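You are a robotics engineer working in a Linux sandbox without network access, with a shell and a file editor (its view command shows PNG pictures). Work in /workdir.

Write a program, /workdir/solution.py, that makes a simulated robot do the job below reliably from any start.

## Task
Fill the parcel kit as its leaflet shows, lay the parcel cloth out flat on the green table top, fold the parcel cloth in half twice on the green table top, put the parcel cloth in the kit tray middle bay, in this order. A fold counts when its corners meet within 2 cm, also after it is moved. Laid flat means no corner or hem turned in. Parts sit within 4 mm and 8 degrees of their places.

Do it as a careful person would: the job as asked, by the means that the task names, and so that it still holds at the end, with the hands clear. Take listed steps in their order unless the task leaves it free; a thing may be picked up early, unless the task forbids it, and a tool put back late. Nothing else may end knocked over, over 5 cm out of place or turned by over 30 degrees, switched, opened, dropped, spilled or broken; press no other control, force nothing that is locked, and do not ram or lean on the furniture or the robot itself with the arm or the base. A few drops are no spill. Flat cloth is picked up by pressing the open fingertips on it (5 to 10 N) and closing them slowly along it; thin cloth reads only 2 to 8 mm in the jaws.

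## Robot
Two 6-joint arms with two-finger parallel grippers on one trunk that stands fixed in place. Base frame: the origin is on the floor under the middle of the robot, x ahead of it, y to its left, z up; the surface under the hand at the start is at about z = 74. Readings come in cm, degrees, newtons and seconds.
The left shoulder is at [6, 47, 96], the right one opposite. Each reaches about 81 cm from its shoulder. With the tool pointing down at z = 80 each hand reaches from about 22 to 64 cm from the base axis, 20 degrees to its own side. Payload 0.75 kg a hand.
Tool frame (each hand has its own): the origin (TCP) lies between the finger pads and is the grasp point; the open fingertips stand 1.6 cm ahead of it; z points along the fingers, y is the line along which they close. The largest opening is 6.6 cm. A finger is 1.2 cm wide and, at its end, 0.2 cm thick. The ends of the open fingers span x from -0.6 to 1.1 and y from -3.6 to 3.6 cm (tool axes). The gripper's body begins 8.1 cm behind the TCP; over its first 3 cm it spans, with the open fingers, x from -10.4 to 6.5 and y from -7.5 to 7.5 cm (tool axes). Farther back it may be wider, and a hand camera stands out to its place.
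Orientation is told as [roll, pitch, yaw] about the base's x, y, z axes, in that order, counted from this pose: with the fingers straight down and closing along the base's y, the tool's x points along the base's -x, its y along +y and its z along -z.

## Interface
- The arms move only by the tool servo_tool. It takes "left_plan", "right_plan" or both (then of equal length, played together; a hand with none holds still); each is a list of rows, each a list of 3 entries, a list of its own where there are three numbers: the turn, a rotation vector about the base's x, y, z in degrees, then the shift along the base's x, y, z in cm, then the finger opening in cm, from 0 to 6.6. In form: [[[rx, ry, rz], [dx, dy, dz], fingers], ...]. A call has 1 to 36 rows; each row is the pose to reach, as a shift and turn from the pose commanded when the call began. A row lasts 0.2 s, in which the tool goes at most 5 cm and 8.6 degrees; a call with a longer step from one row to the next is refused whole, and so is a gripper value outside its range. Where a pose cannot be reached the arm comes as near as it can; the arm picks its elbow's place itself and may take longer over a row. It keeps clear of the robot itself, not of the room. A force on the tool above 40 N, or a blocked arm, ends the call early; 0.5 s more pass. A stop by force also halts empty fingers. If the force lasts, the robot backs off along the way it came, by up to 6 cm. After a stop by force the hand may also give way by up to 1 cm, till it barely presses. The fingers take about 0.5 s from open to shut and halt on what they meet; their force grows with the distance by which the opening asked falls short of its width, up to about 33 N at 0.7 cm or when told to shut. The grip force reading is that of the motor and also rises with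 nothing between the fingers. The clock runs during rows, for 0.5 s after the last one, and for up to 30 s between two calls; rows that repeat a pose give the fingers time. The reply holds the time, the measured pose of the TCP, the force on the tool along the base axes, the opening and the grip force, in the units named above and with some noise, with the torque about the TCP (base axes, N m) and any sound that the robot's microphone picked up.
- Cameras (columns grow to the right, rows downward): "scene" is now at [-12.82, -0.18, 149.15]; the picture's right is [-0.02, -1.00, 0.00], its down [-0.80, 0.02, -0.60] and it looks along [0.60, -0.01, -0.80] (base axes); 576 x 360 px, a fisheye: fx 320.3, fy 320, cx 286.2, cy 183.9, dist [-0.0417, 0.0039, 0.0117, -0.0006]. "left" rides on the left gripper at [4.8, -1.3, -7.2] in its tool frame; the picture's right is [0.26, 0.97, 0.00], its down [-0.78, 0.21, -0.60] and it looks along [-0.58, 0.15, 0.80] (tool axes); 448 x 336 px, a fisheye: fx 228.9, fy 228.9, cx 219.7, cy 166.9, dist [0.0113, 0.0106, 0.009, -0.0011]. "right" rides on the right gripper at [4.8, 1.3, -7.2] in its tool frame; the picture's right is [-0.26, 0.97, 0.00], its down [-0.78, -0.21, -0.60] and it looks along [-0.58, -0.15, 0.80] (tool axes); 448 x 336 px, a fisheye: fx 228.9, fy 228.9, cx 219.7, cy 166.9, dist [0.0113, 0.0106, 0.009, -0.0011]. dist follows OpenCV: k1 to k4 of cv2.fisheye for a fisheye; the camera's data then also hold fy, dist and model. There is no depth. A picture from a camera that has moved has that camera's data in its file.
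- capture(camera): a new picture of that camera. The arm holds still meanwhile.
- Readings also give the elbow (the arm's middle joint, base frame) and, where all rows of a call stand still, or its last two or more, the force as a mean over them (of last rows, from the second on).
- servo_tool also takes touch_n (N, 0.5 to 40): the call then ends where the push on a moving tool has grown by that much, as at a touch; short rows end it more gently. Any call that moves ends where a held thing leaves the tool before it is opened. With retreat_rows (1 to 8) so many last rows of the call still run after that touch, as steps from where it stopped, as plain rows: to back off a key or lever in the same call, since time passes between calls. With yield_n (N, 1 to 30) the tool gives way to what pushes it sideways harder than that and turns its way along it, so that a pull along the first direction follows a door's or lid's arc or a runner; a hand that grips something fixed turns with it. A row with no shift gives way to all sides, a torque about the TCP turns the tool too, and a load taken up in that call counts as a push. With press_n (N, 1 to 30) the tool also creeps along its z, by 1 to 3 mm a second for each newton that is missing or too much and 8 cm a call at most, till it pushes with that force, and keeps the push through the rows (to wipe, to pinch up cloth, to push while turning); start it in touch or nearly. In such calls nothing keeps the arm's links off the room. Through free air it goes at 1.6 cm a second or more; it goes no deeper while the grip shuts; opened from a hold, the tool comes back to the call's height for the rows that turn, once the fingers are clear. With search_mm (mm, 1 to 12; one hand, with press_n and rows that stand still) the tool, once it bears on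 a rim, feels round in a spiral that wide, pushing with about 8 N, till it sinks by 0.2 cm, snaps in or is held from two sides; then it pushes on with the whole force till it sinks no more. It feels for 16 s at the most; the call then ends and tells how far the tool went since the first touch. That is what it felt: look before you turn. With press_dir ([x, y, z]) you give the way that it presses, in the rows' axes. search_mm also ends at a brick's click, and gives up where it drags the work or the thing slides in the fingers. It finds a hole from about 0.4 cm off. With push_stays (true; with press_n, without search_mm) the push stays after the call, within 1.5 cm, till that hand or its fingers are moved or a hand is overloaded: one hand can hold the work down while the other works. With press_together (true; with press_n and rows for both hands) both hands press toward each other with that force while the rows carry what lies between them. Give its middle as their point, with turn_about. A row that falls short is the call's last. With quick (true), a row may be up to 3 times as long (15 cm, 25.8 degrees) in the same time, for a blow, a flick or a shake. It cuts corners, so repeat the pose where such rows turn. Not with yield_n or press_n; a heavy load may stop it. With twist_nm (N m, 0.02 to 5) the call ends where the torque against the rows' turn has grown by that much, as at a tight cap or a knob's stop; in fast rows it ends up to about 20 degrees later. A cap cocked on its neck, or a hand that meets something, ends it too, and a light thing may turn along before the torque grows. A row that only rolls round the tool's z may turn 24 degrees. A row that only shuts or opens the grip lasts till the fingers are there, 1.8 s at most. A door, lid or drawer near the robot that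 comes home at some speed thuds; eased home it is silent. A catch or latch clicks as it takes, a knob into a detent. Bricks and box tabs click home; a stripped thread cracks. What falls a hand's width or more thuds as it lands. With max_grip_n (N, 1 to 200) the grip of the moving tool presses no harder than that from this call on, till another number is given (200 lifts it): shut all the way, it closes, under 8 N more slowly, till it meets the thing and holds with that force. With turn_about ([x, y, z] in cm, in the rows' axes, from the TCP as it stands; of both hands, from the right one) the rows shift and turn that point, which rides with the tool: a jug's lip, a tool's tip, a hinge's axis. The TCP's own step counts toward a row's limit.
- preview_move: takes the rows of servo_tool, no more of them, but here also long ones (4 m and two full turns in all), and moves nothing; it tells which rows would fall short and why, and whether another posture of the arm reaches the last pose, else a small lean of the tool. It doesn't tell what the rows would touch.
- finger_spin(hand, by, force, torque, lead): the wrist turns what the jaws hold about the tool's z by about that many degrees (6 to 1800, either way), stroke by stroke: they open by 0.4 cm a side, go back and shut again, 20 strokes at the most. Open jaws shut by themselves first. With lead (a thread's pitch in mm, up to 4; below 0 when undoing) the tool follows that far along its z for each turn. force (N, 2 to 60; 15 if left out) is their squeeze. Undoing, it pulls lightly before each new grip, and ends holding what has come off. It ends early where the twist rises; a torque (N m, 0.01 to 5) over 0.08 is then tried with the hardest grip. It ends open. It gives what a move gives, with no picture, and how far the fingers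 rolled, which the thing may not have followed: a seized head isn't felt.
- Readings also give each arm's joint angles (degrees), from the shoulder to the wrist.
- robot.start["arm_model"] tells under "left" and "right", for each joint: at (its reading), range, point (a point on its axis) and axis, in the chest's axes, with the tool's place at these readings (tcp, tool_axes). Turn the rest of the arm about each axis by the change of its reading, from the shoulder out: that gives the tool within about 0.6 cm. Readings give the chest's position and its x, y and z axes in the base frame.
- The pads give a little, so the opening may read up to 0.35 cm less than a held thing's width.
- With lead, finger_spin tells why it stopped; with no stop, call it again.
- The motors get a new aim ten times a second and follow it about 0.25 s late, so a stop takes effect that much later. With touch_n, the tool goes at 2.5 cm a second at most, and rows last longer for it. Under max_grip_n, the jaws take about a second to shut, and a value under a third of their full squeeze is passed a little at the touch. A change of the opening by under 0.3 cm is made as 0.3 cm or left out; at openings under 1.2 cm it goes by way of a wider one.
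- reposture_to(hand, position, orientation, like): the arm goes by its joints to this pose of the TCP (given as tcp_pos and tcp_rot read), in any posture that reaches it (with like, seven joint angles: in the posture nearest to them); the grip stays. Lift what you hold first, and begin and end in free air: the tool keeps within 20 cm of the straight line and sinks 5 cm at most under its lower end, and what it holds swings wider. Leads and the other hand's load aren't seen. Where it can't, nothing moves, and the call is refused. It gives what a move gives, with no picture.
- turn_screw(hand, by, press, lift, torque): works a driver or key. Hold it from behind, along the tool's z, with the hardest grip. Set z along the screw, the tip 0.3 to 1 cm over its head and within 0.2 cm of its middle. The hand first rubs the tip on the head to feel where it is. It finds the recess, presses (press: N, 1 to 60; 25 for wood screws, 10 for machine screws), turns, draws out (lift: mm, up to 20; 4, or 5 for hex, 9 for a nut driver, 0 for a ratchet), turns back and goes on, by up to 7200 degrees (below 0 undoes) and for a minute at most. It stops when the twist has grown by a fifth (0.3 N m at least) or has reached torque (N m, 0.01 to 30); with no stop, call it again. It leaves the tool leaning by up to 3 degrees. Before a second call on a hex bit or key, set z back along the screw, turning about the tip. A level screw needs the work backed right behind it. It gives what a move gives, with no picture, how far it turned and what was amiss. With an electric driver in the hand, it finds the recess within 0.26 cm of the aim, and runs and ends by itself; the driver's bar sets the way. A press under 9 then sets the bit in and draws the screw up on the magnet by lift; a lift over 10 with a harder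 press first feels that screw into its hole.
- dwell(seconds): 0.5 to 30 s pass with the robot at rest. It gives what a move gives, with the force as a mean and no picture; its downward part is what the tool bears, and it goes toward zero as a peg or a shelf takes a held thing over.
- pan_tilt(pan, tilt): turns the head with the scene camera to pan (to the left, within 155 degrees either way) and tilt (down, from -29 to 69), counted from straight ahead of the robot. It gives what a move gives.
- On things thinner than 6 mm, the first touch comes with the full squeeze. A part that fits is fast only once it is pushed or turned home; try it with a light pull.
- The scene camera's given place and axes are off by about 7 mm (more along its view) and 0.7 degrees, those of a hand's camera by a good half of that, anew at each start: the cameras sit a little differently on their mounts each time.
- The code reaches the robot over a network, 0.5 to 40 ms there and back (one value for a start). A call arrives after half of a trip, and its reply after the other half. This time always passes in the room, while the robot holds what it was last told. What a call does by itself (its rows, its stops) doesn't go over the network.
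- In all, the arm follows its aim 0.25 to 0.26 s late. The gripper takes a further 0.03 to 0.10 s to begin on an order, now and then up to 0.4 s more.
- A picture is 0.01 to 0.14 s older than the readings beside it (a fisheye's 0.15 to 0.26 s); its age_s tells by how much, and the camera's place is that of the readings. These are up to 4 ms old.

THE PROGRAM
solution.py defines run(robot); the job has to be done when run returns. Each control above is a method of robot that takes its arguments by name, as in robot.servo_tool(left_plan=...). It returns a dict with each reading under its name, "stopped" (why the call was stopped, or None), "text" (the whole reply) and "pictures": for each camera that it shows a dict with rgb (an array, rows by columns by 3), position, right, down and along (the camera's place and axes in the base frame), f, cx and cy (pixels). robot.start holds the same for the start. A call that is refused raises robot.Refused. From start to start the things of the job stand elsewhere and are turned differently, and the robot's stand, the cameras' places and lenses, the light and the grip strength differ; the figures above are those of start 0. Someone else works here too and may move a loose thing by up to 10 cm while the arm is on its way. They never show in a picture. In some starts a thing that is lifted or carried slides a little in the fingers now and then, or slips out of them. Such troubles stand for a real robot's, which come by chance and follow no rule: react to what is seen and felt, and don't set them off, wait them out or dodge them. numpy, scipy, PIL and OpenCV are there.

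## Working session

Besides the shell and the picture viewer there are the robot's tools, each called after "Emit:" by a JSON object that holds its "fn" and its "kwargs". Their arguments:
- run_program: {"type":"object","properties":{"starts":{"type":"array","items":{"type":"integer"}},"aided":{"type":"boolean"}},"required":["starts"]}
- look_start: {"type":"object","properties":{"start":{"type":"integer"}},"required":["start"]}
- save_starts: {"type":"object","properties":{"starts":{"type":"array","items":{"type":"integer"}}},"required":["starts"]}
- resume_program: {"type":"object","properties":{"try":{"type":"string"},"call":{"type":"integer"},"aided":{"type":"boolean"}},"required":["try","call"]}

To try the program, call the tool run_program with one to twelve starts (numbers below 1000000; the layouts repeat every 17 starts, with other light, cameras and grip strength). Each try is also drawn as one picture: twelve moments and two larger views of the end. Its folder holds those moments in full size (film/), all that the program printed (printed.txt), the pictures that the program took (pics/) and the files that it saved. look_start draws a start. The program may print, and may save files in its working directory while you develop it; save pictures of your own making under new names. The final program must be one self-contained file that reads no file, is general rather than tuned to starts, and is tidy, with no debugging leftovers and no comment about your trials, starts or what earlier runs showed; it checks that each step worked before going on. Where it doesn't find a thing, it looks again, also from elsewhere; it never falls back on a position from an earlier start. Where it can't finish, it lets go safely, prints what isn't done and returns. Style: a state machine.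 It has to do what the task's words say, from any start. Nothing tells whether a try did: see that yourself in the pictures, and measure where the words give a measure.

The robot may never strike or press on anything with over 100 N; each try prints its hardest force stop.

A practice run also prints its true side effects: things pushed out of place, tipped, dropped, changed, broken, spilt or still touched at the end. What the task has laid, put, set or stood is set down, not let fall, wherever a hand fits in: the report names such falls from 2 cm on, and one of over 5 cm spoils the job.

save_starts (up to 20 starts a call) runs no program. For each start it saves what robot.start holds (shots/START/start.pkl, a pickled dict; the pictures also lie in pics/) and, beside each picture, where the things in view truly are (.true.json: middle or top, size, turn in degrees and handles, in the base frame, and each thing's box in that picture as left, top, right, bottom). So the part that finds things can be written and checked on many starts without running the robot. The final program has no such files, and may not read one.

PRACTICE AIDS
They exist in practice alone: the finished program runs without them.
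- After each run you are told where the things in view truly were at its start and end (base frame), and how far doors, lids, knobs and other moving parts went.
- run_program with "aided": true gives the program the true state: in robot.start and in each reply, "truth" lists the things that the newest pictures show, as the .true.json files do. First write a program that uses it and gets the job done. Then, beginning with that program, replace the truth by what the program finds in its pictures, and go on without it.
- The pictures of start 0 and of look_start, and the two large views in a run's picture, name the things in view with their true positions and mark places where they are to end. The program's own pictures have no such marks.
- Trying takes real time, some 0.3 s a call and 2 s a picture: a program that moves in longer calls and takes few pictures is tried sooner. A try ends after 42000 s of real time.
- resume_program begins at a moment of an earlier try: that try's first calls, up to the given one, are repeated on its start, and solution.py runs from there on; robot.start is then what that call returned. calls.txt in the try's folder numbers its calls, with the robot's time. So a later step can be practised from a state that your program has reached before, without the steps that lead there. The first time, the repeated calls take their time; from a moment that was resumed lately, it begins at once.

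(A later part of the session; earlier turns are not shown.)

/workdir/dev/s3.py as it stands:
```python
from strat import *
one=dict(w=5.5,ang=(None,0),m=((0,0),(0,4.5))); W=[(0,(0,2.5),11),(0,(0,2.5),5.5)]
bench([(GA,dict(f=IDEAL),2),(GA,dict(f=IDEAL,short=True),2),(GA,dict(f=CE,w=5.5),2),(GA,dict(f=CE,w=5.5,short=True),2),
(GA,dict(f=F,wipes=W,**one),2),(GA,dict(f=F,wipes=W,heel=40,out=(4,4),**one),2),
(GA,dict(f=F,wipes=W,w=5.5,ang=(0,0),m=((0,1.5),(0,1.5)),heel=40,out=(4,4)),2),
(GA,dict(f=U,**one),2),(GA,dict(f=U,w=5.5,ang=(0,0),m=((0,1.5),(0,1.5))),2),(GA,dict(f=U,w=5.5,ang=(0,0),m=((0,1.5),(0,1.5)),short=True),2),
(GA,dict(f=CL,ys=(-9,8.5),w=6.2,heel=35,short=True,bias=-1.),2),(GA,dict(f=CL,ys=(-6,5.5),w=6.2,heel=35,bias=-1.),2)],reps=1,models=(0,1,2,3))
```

```bash
cd /workdir; python3 dev/rounds.py 014 "[17,19,20,21,22,24,25,29,31]" 2>&1 | cut -c1-150 | awk '/==/{n=0} n++<4'; echo; python3 dev/rounds.py 015 "[34,35,36,37,39,41,42,44,46,47,48,50]" 2>&1 | cut -c1-150 | awk '/==/{n=0} n++<5'
```

```text
== 17
 -> [346] open 0.33  03 25 12 18 01 12 32 22 z 0.1 0.0 0.0 0.0 minx 35.2
== 19
 -> [327] open 0.31  03 19 12 16 01 15 32 19 z 0.0 0.0 0.0 0.2 minx 37.6
 c0@0.3/09 c3@0.2/67 w span 23.2 s+1 len 48 -> [355] open 0.51  03 25 12 17 01 24 32 27 z 0.3 0.0 0.0 0.1 minx 23.2
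 c1@7.3/28 c2@0.1/58 w span 22.4 s-1 len 48 -> [378] open 0.45  03 28 12 25 01 22 32 20 z 0.1 0.9 0.0 0.0 minx 22.5
== 20
 -> [303] open 0.36  03 25 12 15 01 14 32 27 z 0.3 0.0 0.0 0.0 minx 37.1
 c0@0.4/37 c3@0.1/51 w span 36.9 s+1 len 50 -> [331] open 0.98  03 41 12 42 01 28 32 29 z 0.4 0.0 0.0 0.1 minx 20.8
 c1@0.4/33 c2@0.2/58 w w span 37.2 s-1 len 50 -> [357] open 0.96  03 41 12 39 01 29 32 29 z 0.3 0.0 0.7 0.1 minx 20.6
== 21
 -> [292] open 0.32  03 17 12 18 01 12 32 24 z 0.0 0.0 0.0 0.1 minx 43.6
 FETCH w -> [315] open 0.64  03 36 12 30 01 15 32 29 z 1.1 0.0 0.0 0.1 minx 26.3
 c0@1.2/09 c3@0.3/32 w w span 32.7 s+1 len 52 -> [346] open 0.94  03 39 12 42 01 28 32 28 z 1.0 0.0 0.0 0.0 minx 21.1
== 22
 -> [343] open 0.27  03 16 12 17 01 12 32 20 z 0.0 1.7 0.0 0.0 minx 37.4
 c0@5.8/04 c3@0.2/61 w span 36.9 s+1 len 48 -> [382] open 0.94  03 37 12 42 01 28 32 29 z 0.0 0.0 0.0 0.1 minx 15.3
 c1@0.1/74 c2@0.7/80 w w span 37.8 s-1 len 48 -> [414] open 0.97  03 41 12 40 01 29 32 29 z 0.2 0.0 0.7 0.0 minx 17.7
== 24
 -> [340] open 0.32  03 20 12 16 01 12 32 20 z 0.0 0.3 0.0 0.0 minx 37.7
 c0@0.3/12 c3@0.2/47 w span 21.7 s+1 len 48 -> [364] open 0.62  03 25 12 35 01 10 32 28 z 0.5 0.0 0.0 1.2 minx 25.0
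 c1@0.2/56 c2@0.1/59 w w span 36.8 s-1 len 51 -> [394] open 0.96  03 41 12 39 01 28 32 29 z 0.8 0.3 0.4 0.0 minx 21.5
== 25
 -> [308] open 0.34  03 19 12 19 01 12 32 20 z 0.0 0.2 0.0 0.0 minx 41.0
 c0@0.1/25 c3@0.2/64 w !a move was stopped: stopped in row 4 (right  -> [350] open 0.25  03 15 12 10 01 8 32 4 z 0.0 0.0 0.0 1.3 minx 27.4
 c2@1.0/44 c1@10.9/01 w span 22.4 s+1 len 48 -> [376] open 0.28  03 14 12 19 01 10 32 14 z 0.7 0.7 0.3 0.5 minx 32.9
== 29
 -> [384] open 0.33  03 20 12 15 01 12 32 23 z 0.0 0.0 0.0 0.0 minx 46.6
 c0@5.2/21 c3@0.1/38 w w span 35.6 s+1 len 52 -> [426] open 0.92  03 39 12 42 01 24 32 29 z -4.4 0.0 0.0 1.0 minx 20.4
 c1@0.1/75 c2@0.2/78 w w span 37.0 s-1 len 52 -> [457] open 0.92  03 41 12 40 01 26 32 29 z 0.2 0.7 0.9 0.0 minx 21.5
== 31
 -> [398] open 0.32  03 17 12 13 01 13 32 25 z 0.0 1.1 0.0 0.0 minx 36.7
 c0@5.6/32 c3@0.1/58 w w span 36.9 s+1 len 51 -> [441] open 0.96  03 40 12 41 01 28 32 29 z -1.0 0.0 0.0 0.0 minx 19.1
 FOLD w w w -> [484] open 0.50  03 1 12 2 01 29 32 30 z 0.1 0.1 0.1 0.0 minx 23.8

== 34
 -> [349] open 0.33  03 25 12 18 01 12 32 22 z 0.1 0.0 0.0 0.0 minx 35.4
 c0@0.1/47 c3@0.2/54 w span 36.8 s+1 len 26 -> [390] open 0.85  03 40 12 42 01 20 32 29 z 1.3 0.0 0.0 0.2 minx 18.1
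 c1@0.1/63 c2@0.2/55 w span 37.6 s-1 len 26 -> [422] open 0.98  03 40 12 40 01 28 32 29 z 1.0 0.0 0.6 0.1 minx 18.2
 FOLD w !the tail of the cloth does not lie down flat -> [462] open 0.48  03 8 12 6 01 28 32 26 z 0.0 0.2 2.0 0.0 minx 26.6
== 35
 -> [335] open 0.29  03 14 12 14 01 13 32 22 z 0.0 0.0 0.0 0.0 minx 40.5
 c0@5.2/05 c3@0.2/46 !a move was stopped: stopped in row 11 (left  -> [353] open 0.29  03 16 12 14 01 13 32 23 z 0.3 0.0 0.0 0.0 minx 40.9
 c0@3.8/01 c3@0.3/64 w w span 35.1 s+1 len 26 -> [405] open 0.77  03 37 12 41 01 13 32 30 z 0.0 0.0 0.0 0.0 minx 23.0
 c1@0.2/66 c3@0.2/50 w span 41.9 s+1 len 23 -> [431] open 0.58  03 39 12 39 01 26 32 29 z 0.0 1.5 0.0 0.0 minx 24.4
== 36
 -> [334] open 0.31  03 19 12 16 01 15 32 19 z 0.0 0.0 0.0 0.2 minx 37.6
 c0@5.4/05 c3@0.1/63 !a move was stopped: stopped in row 11 (left  -> [352] open 0.32  03 20 12 15 01 15 32 20 z 0.0 0.0 0.0 0.4 minx 38.0
 c0@0.3/07 c3@0.2/53 !a move was stopped: stopped in row 10 (left  -> [370] open 0.34  03 20 12 15 01 16 32 20 z 0.5 0.0 0.0 0.1 minx 37.7
 c0@5.2/03 c3@0.2/75 w w span 35.8 s+1 len 26 -> [420] open 0.92  03 40 12 41 01 25 32 29 z -4.9 0.0 0.0 0.0 minx 15.0
== 37
 -> [329] open 0.35  03 24 12 15 01 14 32 27 z 0.0 0.0 0.0 0.0 minx 36.2
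 c0@4.1/07 c3@0.2/60 w w span 35.9 s+1 len 26 -> [376] open 0.97  03 40 12 41 01 28 32 29 z 0.0 0.0 0.0 0.3 minx 17.6
 FOLD !a move was stopped: the arm fell short -> [395] open 0.97  03 40 12 41 01 28 32 29 z 0.0 0.0 0.0 0.3 minx 17.6
 FOLD !a move was stopped: the arm fell short -> [414] open 0.97  03 40 12 41 01 28 32 29 z 0.0 0.0 0.0 0.3 minx 17.6
== 39
 -> [320] open 0.27  03 16 12 17 01 12 32 20 z 0.0 1.7 0.0 0.0 minx 37.4
 c0@5.9/04 c3@0.3/67 w span 36.9 s+1 len 26 -> [365] open 0.78  03 35 12 38 01 16 32 25 z 0.0 0.0 0.0 0.0 minx 17.2
 c0@2.4/01 c3@0.4/78 w span 34.8 s+1 len 26 -> [397] open 0.92  03 40 12 42 01 22 32 29 z 0.0 0.0 0.0 0.2 minx 18.0
 c1@0.0/74 c2@0.1/86 w span 38.5 s-1 len 26 -> [429] open 0.97  03 40 12 41 01 24 32 29 z 0.0 0.2 0.3 0.3 minx 18.4
== 41
 -> [330] open 0.32  03 21 12 16 01 12 32 20 z 0.0 0.3 0.0 0.0 minx 37.7
 c0@5.4/08 c3@0.3/31 !a move was stopped: stopped in row 9 (left h -> [348] open 0.34  03 22 12 16 01 13 32 21 z 0.5 0.2 0.0 0.1 minx 37.9
 c0@4.0/03 c3@0.5/46 w span 36.4 s+1 len 26 -> [384] open 0.92  03 35 12 41 01 26 32 29 z 0.5 0.0 0.0 0.2 minx 20.0
 c1@0.2/71 c2@0.3/62 !a move was stopped: stopped in row 11 (left  -> [401] open 0.93  03 36 12 41 01 27 32 29 z 0.5 0.0 0.3 0.3 minx 19.6
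== 42
 -> [316] open 0.34  03 19 12 18 01 12 32 20 z 0.0 0.2 0.0 0.0 minx 41.1
 c0@0.1/31 c3@0.3/64 w w span 36.9 s+1 len 26 -> [365] open 0.97  03 41 12 41 01 29 32 29 z 0.5 0.0 0.0 -0.1 minx 20.3
 c1@0.2/74 c2@0.6/56 w w span 36.8 s-1 len 26 -> [403] open 0.99  03 41 12 41 01 29 32 30 z 0.3 0.2 0.5 0.0 minx 20.5
 FOLD w -> [440] open 0.47  03 4 12 1 01 30 32 30 z 0.2 0.2 1.0 0.2 minx 25.9
== 44
 -> [348] open 0.34  03 20 12 16 01 13 32 24 z 0.0 0.0 0.0 0.0 minx 36.1
 c0@5.4/29 c3@0.1/57 w w span 34.8 s+1 len 26 -> [396] open 0.82  03 38 12 41 01 20 32 29 z 3.1 0.0 0.0 0.0 minx 18.2
 c1@0.3/60 c2@0.0/77 w span 37.6 s-1 len 26 -> [428] open 0.98  03 40 12 41 01 28 32 29 z 1.3 0.2 0.5 0.0 minx 19.0
 c1@0.5/82 c2@0.2/41 !a move was stopped: stopped in row 9 (left h -> [450] open 0.96  03 41 12 40 01 28 32 29 z 1.2 0.2 0.6 0.0 minx 19.4
== 46
 -> [302] open 0.33  03 20 12 15 01 12 32 23 z 0.0 0.0 0.0 0.0 minx 46.5
 c0@5.6/39 c3@0.1/64 w !a move was stopped: stopped in row 4 (right  -> [336] open 0.23  03 18 12 8 01 22 32 8 z 0.4 1.0 0.0 0.0 minx 25.6
 c2@8.3/25 c0@0.2/28 w span 41.7 s+1 len 23 -> [384] open 0.58  03 38 12 32 01 23 32 29 z 0.7 1.0 0.0 0.0 minx 24.6
 FETCH w -> [408] open 0.53  03 30 12 32 01 16 32 29 z 0.5 1.0 0.0 0.0 minx 24.5
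== 47
 -> [297] open 0.32  03 20 12 14 01 13 32 17 z 0.0 0.0 0.0 0.0 minx 40.2
 c0@5.3/24 c2@3.5/50 w span 41.6 s-1 len 23 -> [333] open 0.55  03 37 12 40 01 21 32 21 z 0.1 0.7 0.2 0.7 minx 24.6
 c0@2.3/18 c2@4.5/07 w span 42.1 s-1 len 23 -> [357] open 0.57  03 39 12 41 01 21 32 21 z 0.6 1.0 0.0 0.8 minx 27.7
 c0@4.7/20 c2@5.0/03 !a move was stopped: stopped in row 8 (left h -> [373] open 0.56  03 39 12 41 01 21 32 21 z 0.6 1.0 0.0 0.8 minx 27.7
== 48
 -> [397] open 0.31  03 17 12 14 01 13 32 25 z 0.0 1.0 0.0 0.3 minx 36.7
 c0@5.2/49 c2@0.2/66 w span 41.8 s-1 len 23 -> [435] open 0.59  03 39 12 40 01 22 32 28 z 1.0 0.6 1.0 0.0 minx 25.9
 c0@3.8/04 c2@0.4/04 w span 42.4 s-1 len 23 -> [459] open 0.58  03 40 12 40 01 23 32 28 z 0.1 0.6 0.0 0.0 minx 24.9
 c0@4.4/02 c2@2.9/19 w span 42.3 s-1 len 23 -> [482] open 0.55  03 38 12 40 01 22 32 27 z 0.7 0.6 0.0 0.0 minx 24.4
== 50
 -> [333] open 0.30  03 18 12 16 01 13 32 21 z 0.0 0.7 0.0 0.0 minx 41.9
 c0@5.3/31 c3@0.1/64 w w span 36.0 s+1 len 26 -> [381] open 0.95  03 40 12 41 01 26 32 29 z -4.0 0.0 0.0 0.3 minx 19.8
 c1@0.2/76 c2@0.1/73 w w span 38.6 s-1 len 26 -> [414] open 0.98  03 42 12 40 01 28 32 29 z 0.4 0.2 0.7 0.1 minx 22.4
 FOLD w -> [450] open 0.50  03 2 12 1 01 29 32 28 z 0.6 0.2 1.0 0.4 minx 29.6
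```

```bash
cd /workdir; python3 dev/rounds.py 016 "range(51,63)" 2>&1 | cut -c1-160 | awk '/==/{n=0} n++<6'; cat dev/s3.out
```

```text
== 51
 -> [337] open 0.33  03 25 12 18 01 12 32 22 z 0.1 0.0 0.0 0.0 minx 35.4
 c0@0.2/41 c3@0.2/52 w0.26/0.18 span 36.8 s+1 len 26 -> [380] open 0.83  03 41 12 40 01 18 32 30 z 0.8 0.0 0.0 0.1 minx 17.7
 c1@1.9/18 c2@0.8/33 w0.19/0.22 span 37.7 s-1 len 26 -> [416] open 0.96  03 41 12 39 01 26 32 29 z 0.7 0.0 0.5 0.1 minx 18.4
 c1@2.5/11 c2@0.2/53 w0.16/0.24 span 39.8 s-1 len 26 -> [451] open 0.98  03 40 12 39 01 27 32 29 z 0.7 0.0 1.0 0.1 minx 18.9
 c0@1.0/33 c3@0.3/26 w0.19/0.19 span 36.1 s+1 len 26 -> [484] open 0.96  03 38 12 40 01 27 32 29 z 1.2 0.0 0.6 0.0 minx 21.0
== 52
 -> [352] open 0.29  03 14 12 14 01 13 32 22 z 0.0 0.0 0.0 0.0 minx 40.6
 c0@5.6/05 c3@0.2/53 w0.26/0.18 span 35.3 s+1 len 26 -> [398] open 0.87  03 39 12 40 01 22 32 30 z -7.0 0.0 0.0 -0.4 minx 19.8
 c0@3.5/24 c3@2.2/38 w0.26/0.22 span 39.5 s+1 len 26 -> [433] open 0.83  03 39 12 39 01 14 32 28 z 0.0 0.0 0.0 -0.1 minx 21.3
 c1@1.6/08 c2@0.2/64 w0.22/0.22 span 35.8 s-1 len 26 -> [464] open 0.98  03 41 12 41 01 28 32 30 z 0.7 0.0 0.5 0.0 minx 22.6
 c0@0.3/40 c3@0.2/59 w0.22/0.18 span 34.9 s+1 len 26 -> [492] open 0.95  03 39 12 40 01 24 32 29 z 0.8 0.9 0.6 0.0 minx 23.5
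== 53
 -> [338] open 0.31  03 19 12 16 01 15 32 19 z 0.0 0.0 0.0 0.2 minx 37.6
 c0@0.5/07 c3@0.2/73 w0.30/0.00 w0.23 span 20.9 s+1 len 25 -> [386] open 0.57  03 26 12 20 01 25 32 29 z 0.6 0.3 0.0 0.0 minx 17.0
 c1@5.8/30 c2@0.1/49 w0.25/0.20 span 21.3 s-1 len 30 -> [418] open 0.55  03 21 12 20 01 25 32 27 z 0.6 0.1 1.0 0.0 minx 20.6
 c3@0.2/46 c2@1.0/16 w0.20/0.23 span 25.3 s+1 len 27 -> [457] open 0.75  03 17 12 35 01 29 32 29 z 0.0 0.4 0.1 0.0 minx 15.4
 c0@11.7/22 c1@2.9/03 w0.33/0.28 span 29.8 s-1 len 27 -> [496] open 0.69  03 12 12 33 01 28 32 21 z 0.1 0.5 0.2 0.5 minx 14.4
== 54
 -> [99] open 0.35  03 24 12 15 01 14 32 27 z 0.0 0.0 0.0 0.0 minx 36.3
 c0@4.6/07 c3@0.1/40 w0.24/0.24 span 34.9 s+1 len 26 -> [142] open 0.82  03 33 12 39 01 27 32 29 z 0.7 0.0 0.0 1.9 minx 19.3
 c1@0.3/55 c2@0.2/52 w0.19/0.19 span 35.9 s-1 len 26 -> [177] open 0.84  03 33 12 40 01 29 32 29 z 0.0 0.0 0.7 1.7 minx 19.8
 c1@0.3/11 c2@0.8/38 w0.14/0.24 span 38.3 s-1 len 26 -> [212] open 0.84  03 32 12 40 01 26 32 29 z 0.0 0.4 0.9 1.7 minx 19.9
 c1@0.5/43 c2@1.0/28 w0.22/0.24 span 35.1 s-1 len 26 -> [245] open 0.86  03 33 12 40 01 25 32 29 z 0.0 0.8 0.7 1.5 minx 20.0
== 55
 -> [302] open 0.32  03 17 12 18 01 12 32 24 z 0.0 0.0 0.0 0.1 minx 43.6
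 FETCH w0.87 -> [321] open 0.43  03 25 12 24 01 9 32 28 z 0.2 0.0 0.0 0.1 minx 26.1
 c1@4.3/27 c3@0.2/61 w0.94/0.00 w0.27 span 41.5 s+1 len 23 -> [374] open 0.56  03 36 12 32 01 25 32 25 z 0.0 0.0 0.0 0.0 minx 23.3
 !no free way for the right arm -> [389] open 0.56  03 36 12 32 01 25 32 25 z 0.0 0.0 0.0 0.0 minx 23.3
 c1@4.9/40 c2@0.2/40 w0.26/0.25 span 29.3 s-1 len 22 -> [427] open 0.65  03 29 12 33 01 19 32 29 z 0.0 1.9 0.0 0.0 minx 20.9
== 56
 -> [362] open 0.27  03 16 12 17 01 12 32 20 z 0.0 1.7 0.0 0.0 minx 37.4
 c0@5.8/03 c3@0.3/73 w0.29/0.23 span 35.5 s+1 len 26 -> [410] open 0.64  03 32 12 34 01 14 32 30 z 0.5 0.0 0.0 0.0 minx 15.9
 c1@10.5/13 c2@0.5/61 w0.20/0.23 span 23.2 s-1 len 31 -> [446] open 0.67  03 27 12 24 01 18 32 30 z 3.6 0.0 0.3 0.0 minx 18.1
 c1@10.6/23 c2@0.1/43 w0.32/0.20 span 21.8 s-1 len 31 -> [481] open 0.66  03 25 12 25 01 15 32 29 z 0.1 0.5 0.3 0.0 minx 18.4
 c0@1.8/23 c3@0.2/30 w0.23/0.26 span 20.9 s+1 len 26 -> [516] open 0.65  03 19 12 28 01 19 32 29 z 0.0 0.3 0.6 0.0 minx 20.2
== 57
 -> [326] open 0.30  03 17 12 13 01 13 32 24 z 0.0 0.1 0.0 0.0 minx 40.7
 c0@4.9/04 c3@0.2/60 w0.19/0.22 span 24.5 s+1 len 24 -> [360] open 0.60  03 30 12 20 01 17 32 27 z 0.0 3.5 0.0 0.1 minx 24.1
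 c3@0.1/18 c2@0.2/64 w0.22/0.22 span 27.5 s+1 len 32 -> [396] open 0.74  03 28 12 27 01 21 32 29 z 0.0 0.0 0.0 0.0 minx 21.4
 c3@0.4/39 c2@0.5/56 w0.24/0.24 !a move was stopped: the arm fell short -> [421] open 0.36  03 7 12 21 01 26 32 24 z 0.0 0.0 0.0 0.0 minx 26.8
 c0@6.6/46 c1@0.2/45 w0.46/0.19 span 22.6 s-1 len 22 -> [458] open 0.42  03 6 12 33 01 22 32 18 z 0.1 0.9 -0.1 0.0 minx 20.2
== 58
 -> [381] open 0.32  03 21 12 16 01 12 32 20 z 0.0 0.3 0.0 0.0 minx 37.7
 c0@0.2/13 c3@0.3/36 w0.36/0.22 span 22.9 s+1 len 24 -> [414] open 0.62  03 28 12 32 01 20 32 30 z 0.0 0.0 0.0 0.1 minx 20.1
 c3@0.1/47 c2@0.2/62 w0.17/0.22 span 26.3 s+1 len 32 -> [446] open 0.86  03 27 12 35 01 29 32 29 z 0.0 0.0 0.3 0.0 minx 20.1
 c2@0.2/53 c1@2.9/44 w0.31/0.41 span 36.0 s+1 len 26 -> [476] open 0.77  03 32 12 38 01 24 32 22 z 0.0 2.5 2.1 0.0 minx 24.0
 c3@0.3/38 c0@3.1/30 w0.20/0.24 span 31.6 s-1 len 28 -> [506] open 0.91  03 37 12 37 01 24 32 29 z 0.0 0.0 0.1 0.1 minx 22.3
== 59
 -> [304] open 0.34  03 19 12 18 01 12 32 20 z 0.0 0.2 0.0 0.0 minx 41.0
 c0@0.1/32 c3@0.0/33 w0.35/0.00 w0.23 span 36.3 s+1 len 26 !a move was stopped: stopped in row 2 (left h -> [364] open 0.96  03 40 12 42 01 29 32 29 z 0.5 0.0 0
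 c1@0.2/63 c2@0.1/74 w0.00/0.23 w0.20 span 38.2 s-1 len 26 -> [406] open 0.92  03 41 12 41 01 25 32 29 z 0.0 0.0 0.6 0.0 minx 21.2
 c1@0.3/33 c2@0.1/39 w0.20/0.23 span 37.0 s-1 len 26 -> [439] open 0.98  03 41 12 41 01 29 32 29 z 0.4 0.0 0.5 0.0 minx 21.1
 c1@0.3/74 c2@0.3/41 w0.20/0.23 span 37.2 s-1 len 26 -> [475] open 0.98  03 41 12 40 01 28 32 29 z 0.4 2.3 0.5 0.0 minx 20.8
== 60
 -> [319] open 0.28  03 16 12 13 01 12 32 20 z 0.0 0.0 0.0 0.0 minx 39.9
 c0@5.8/03 c2@1.8/60 w0.31/0.25 span 42.4 s-1 len 23 -> [359] open 0.56  03 37 12 41 01 19 32 25 z 0.7 0.7 0.3 0.2 minx 27.6
 c0@5.1/18 c3@0.1/51 w0.38/0.22 span 32.5 s+1 len 26 -> [393] open 0.87  03 34 12 39 01 21 32 29 z 0.0 0.0 0.0 1.0 minx 21.7
 c0@3.8/18 c3@0.8/28 w0.68/0.23 span 35.8 s+1 len 26 -> [428] open 0.91  03 36 12 40 01 20 32 29 z 0.0 0.0 0.0 0.0 minx 22.1
 c3@0.3/43 c2@0.2/68 w0.07/0.22 w0.00 w0.00 w0.00 !a pinch caught no cloth -> [484] open 0.87  03 35 12 38 01 20 32 28 z 0.0 0.0 2.1 0.1 minx 23.9
== 61
 -> [110] open 0.34  03 20 12 16 01 13 32 24 z 0.0 0.0 0.0 0.0 minx 36.1
Traceback (most recent call last):
  File "/workdir/dev/rounds.py", line 17, in <module>
    p=np.array(v[k:k+2]); dd=np.linalg.norm(C[:,:2]-p,axis=1); pair+=' c%d@%.1f/%02.0f'%(dd.argmin(),dd.min(),100*v[k+3])
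                                                                                                                  ~^^^^^
```

```bash
cd /workdir; cat dev/tops.py dev/ck.py; ls runs/016_start59/keep | head -50 | tr '\n' ' '; grep -n "def view" -A8 dev/dbg.py; grep -n "def outline" -A16 dev/dbg.py; cat dev/s3.out
```

```text
# usage: tops.py run starts scale [max]  -> rows of top views
import sys,glob; sys.path.insert(0,'/workdir/dev')
from cam import *
run,starts,scale=sys.argv[1],eval(sys.argv[2]),float(sys.argv[3]); n=int(sys.argv[4]) if len(sys.argv)>4 else 6
ims=[];names=[]
for s in starts:
    fs=sorted(glob.glob(f'/workdir/runs/{run}_start{s}/dbg/*_top.jpg'))[:n]
    for k in range(n):
        ims.append(np.array(Image.open(fs[k]).convert('RGB')) if k<len(fs) else np.zeros((390,390,3),np.uint8)); names.append('%d %s'%(s,fs[k].split('/')[-1][:4]) if k<len(fs) else '')
mont(ims,n,'/workdir/pics/a.png',scale,names)
# load a checkpoint offline: job=load('009_start15',36)
import sys,pickle,json,glob,time; sys.path.insert(0,'/workdir/dev')
import dbg; dbg.QUIET[0]=True
import lib; from lib import *
from PIL import Image
from cam import mont
class R:
    class Refused(Exception): pass
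def load(run,n):
    fs=sorted(glob.glob(f'/workdir/runs/{run}/keep/ck*.pkl')); f=[f for f in fs if int(f[-8:-4])<=n][-1]
    return dbg.restore(f,R(),vars(lib))[0]
def shot(job,run,name):
    """the program's picture pics/NAME as a view"""
    p=json.load(open(f'/workdir/runs/{run}/pics/{name}.json')); p['rgb']=np.array(Image.open(f'/workdir/runs/{run}/pics/{name}.png').convert('RGB')); return p
def view_at(run,n,width=6.6,job=None):
    d=f'/workdir/runs/{run}'; caps=[int(l.split()[0]) for l in open(d+'/calls.txt') if ' capture' in l]
    pics=[f.split('/')[-1][:-4] for f in sorted(glob.glob(d+'/pics/*.png')) if '/000_' not in f]
    job=job or load(run,n-1); name=pics[caps.index(n)]; p=shot(job,run,name)
    if 'scene' in name: return job,View(p,job.rig.calibration.scene if job.rig.calibration else camera_pose(p),job.rig.reference)
    a=getattr(job.rig,name[4:]); m0=job.rig.calibration.mounts[job.rig.arms.index(a)]
    st=pickle.load(open(f'/workdir/shots/{int(run.split("start")[1])}/start.pkl','rb')); a0=Arm(a.name,st)
    off=pos(camera_pose(st['pictures'][a.name]))-pos(a0.fk(a0.q)@m0)
    a.q=a.ik(shifted(camera_pose(p),-off)@inv(m0))[0]
    v=View(p,a.tcp@a.mount,job.rig.reference); v.arm=a; v.hide_fingers(a.tcp,width); return job,v
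ck0000.pkl ck0003.pkl ck0035.pkl ck0042.pkl ck0052.pkl ck0067.pkl ck0074.pkl ck0084.pkl ck0099.pkl ck0105.pkl ck0119.pkl ck0125.pkl ck0139.pkl ck0145.pkl ck0157.pkl ck0163.pkl ck0177.pkl ck0183.pkl ck0193.pkl ck0199.pkl ck0209.pkl ck0216.pkl ck0223.pkl ck0230.pkl ck0242.pkl ck0249.pkl ck0256.pkl ck0263.pkl ck0273.pkl ck0279.pkl ck0291.pkl ck0304.pkl ck0347.pkl ck0351.pkl ck0364.pkl ck0396.pkl ck0406.pkl ck0429.pkl ck0439.pkl ck0465.pkl ck0475.pkl ck0498.pkl ck0508.pkl ck0521.pkl ck0528.pkl ck0530.pkl inspect0042.pkl inspect0044.pkl inspect0053.pkl inspect0056.pkl 78:def view(c,v,name='v'):
79-    if ECHO[0] or QUIET[0]: return
80-    name+='-'+(v.arm.name if v.arm else 'scene'); snap(name,v.rgb)
81-    if V.get('keep'): keep('view%04d_%s'%(STATE['n'],name),dict(rgb=v.rgb,lens=v.lens,frame=v.frame,hidden=v.hidden,reference=v.reference,arm=v.arm and v.arm.name,truth=STATE.get('truth') or [],tcps=[b.tcp for b in c.rig.arms],bias=BIAS[0],tray=c.rig.things[0].T,leaflet=c.rig.things[3].T))
82-def status(name):
83-    C=own()
84-    if C is not None:
85-        D=np.linalg.norm(C[:,None]-C,axis=-1)
86-        log('TRUE',name,C.round(2).tolist(),'open',tc()['lies_open'],'top',tc()['top_z'],'d01 %.1f d32 %.1f d03 %.1f d12 %.1f max %.1f'%(D[0,1],D[3,2],D[0,3],D[1,2],D.max()))
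99:def outline(c,vs):
100-    status('look')
101-    if ECHO[0] or QUIET[0]: return
102-    o=c.outline; m=o.middle; H=27; st=H/195; g=np.arange(H,-H,-st)[:390]; P=np.stack(np.meshgrid(g+m[0],g+m[1],[74.15],indexing='ij'),-1)[:,:,0]; acc=0;w=0
103-    for v in vs:
104-        k=v.sees(P)*(1/np.linalg.norm(P-v.eye,axis=-1))**8; u=v.pixel(P).astype(np.float32); acc=acc+k[...,None]*cv2.remap(v.rgb,u[...,0],u[...,1],cv2.INTER_LINEAR); w=w+k
105-    im=np.ascontiguousarray(np.uint8(acc/(w[...,None]+1e-40))); U=lambda p:(int(round((m[1]+H-p[1])/st)),int(round((m[0]+H-p[0])/st)))
106-    for p,s in zip(o.rim,o.sure): cv2.circle(im,U(p),0,(0,0,255) if s else (255,0,255))
107-    for k,p in enumerate(own() if own() is not None else []): cv2.circle(im,U(p),2,(255,0,0),-1); cv2.putText(im,str(k),U(p-(2,0,0)),0,.4,(255,0,0),1)
108-    for k in o.corners()[:6]:
109-        a=np.radians(k.inward); cv2.line(im,U(k.point),U(k.point+2.3*np.array([np.cos(a),np.sin(a),0])),(0,255,255),1); cv2.putText(im,'%d'%(100*k.score),U(k.point+(1,0,0)),0,.45,(255,255,0),1)
110-    cv2.putText(im,'%.0f %.0f'%tuple(m[:2]),(300,385),0,.45,(255,255,255),1); snap('top',im)
111-def behind(corner,folds,share):
112-    """the true verdict, where there is one"""
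113-    C=own()
114-    if C is None or not V.get('true behind'): return share
115-    near=C[np.argsort(np.linalg.norm(C[:,:2]-corner[:2],axis=1))[:2*folds]]
```

```bash
cd /workdir; cat dev/s3.out | tail -80; ps aux | grep s3.py | head; wc -l src/*.py
```

```text
agent    12604  0.0  0.0   4320  2656 ?        S    02:59   0:00 grep s3.py
   326 src/a_base.py
   565 src/b_vision.py
    58 src/c_calib.py
   310 src/d_rig.py
   275 src/e_find.py
   143 src/e_outline.py
   554 src/f_kit.py
   325 src/g_cloth.py
   482 src/h_cloth.py
   151 src/z_job.py
  3189 total
## 29 Dec 01:45: 016 fold: hem between hands rolled back, leading finger in a loop dragged cloth. Building own offline cloth sim (dev/jit.py, dev/sim.py) to screen strategies.
```

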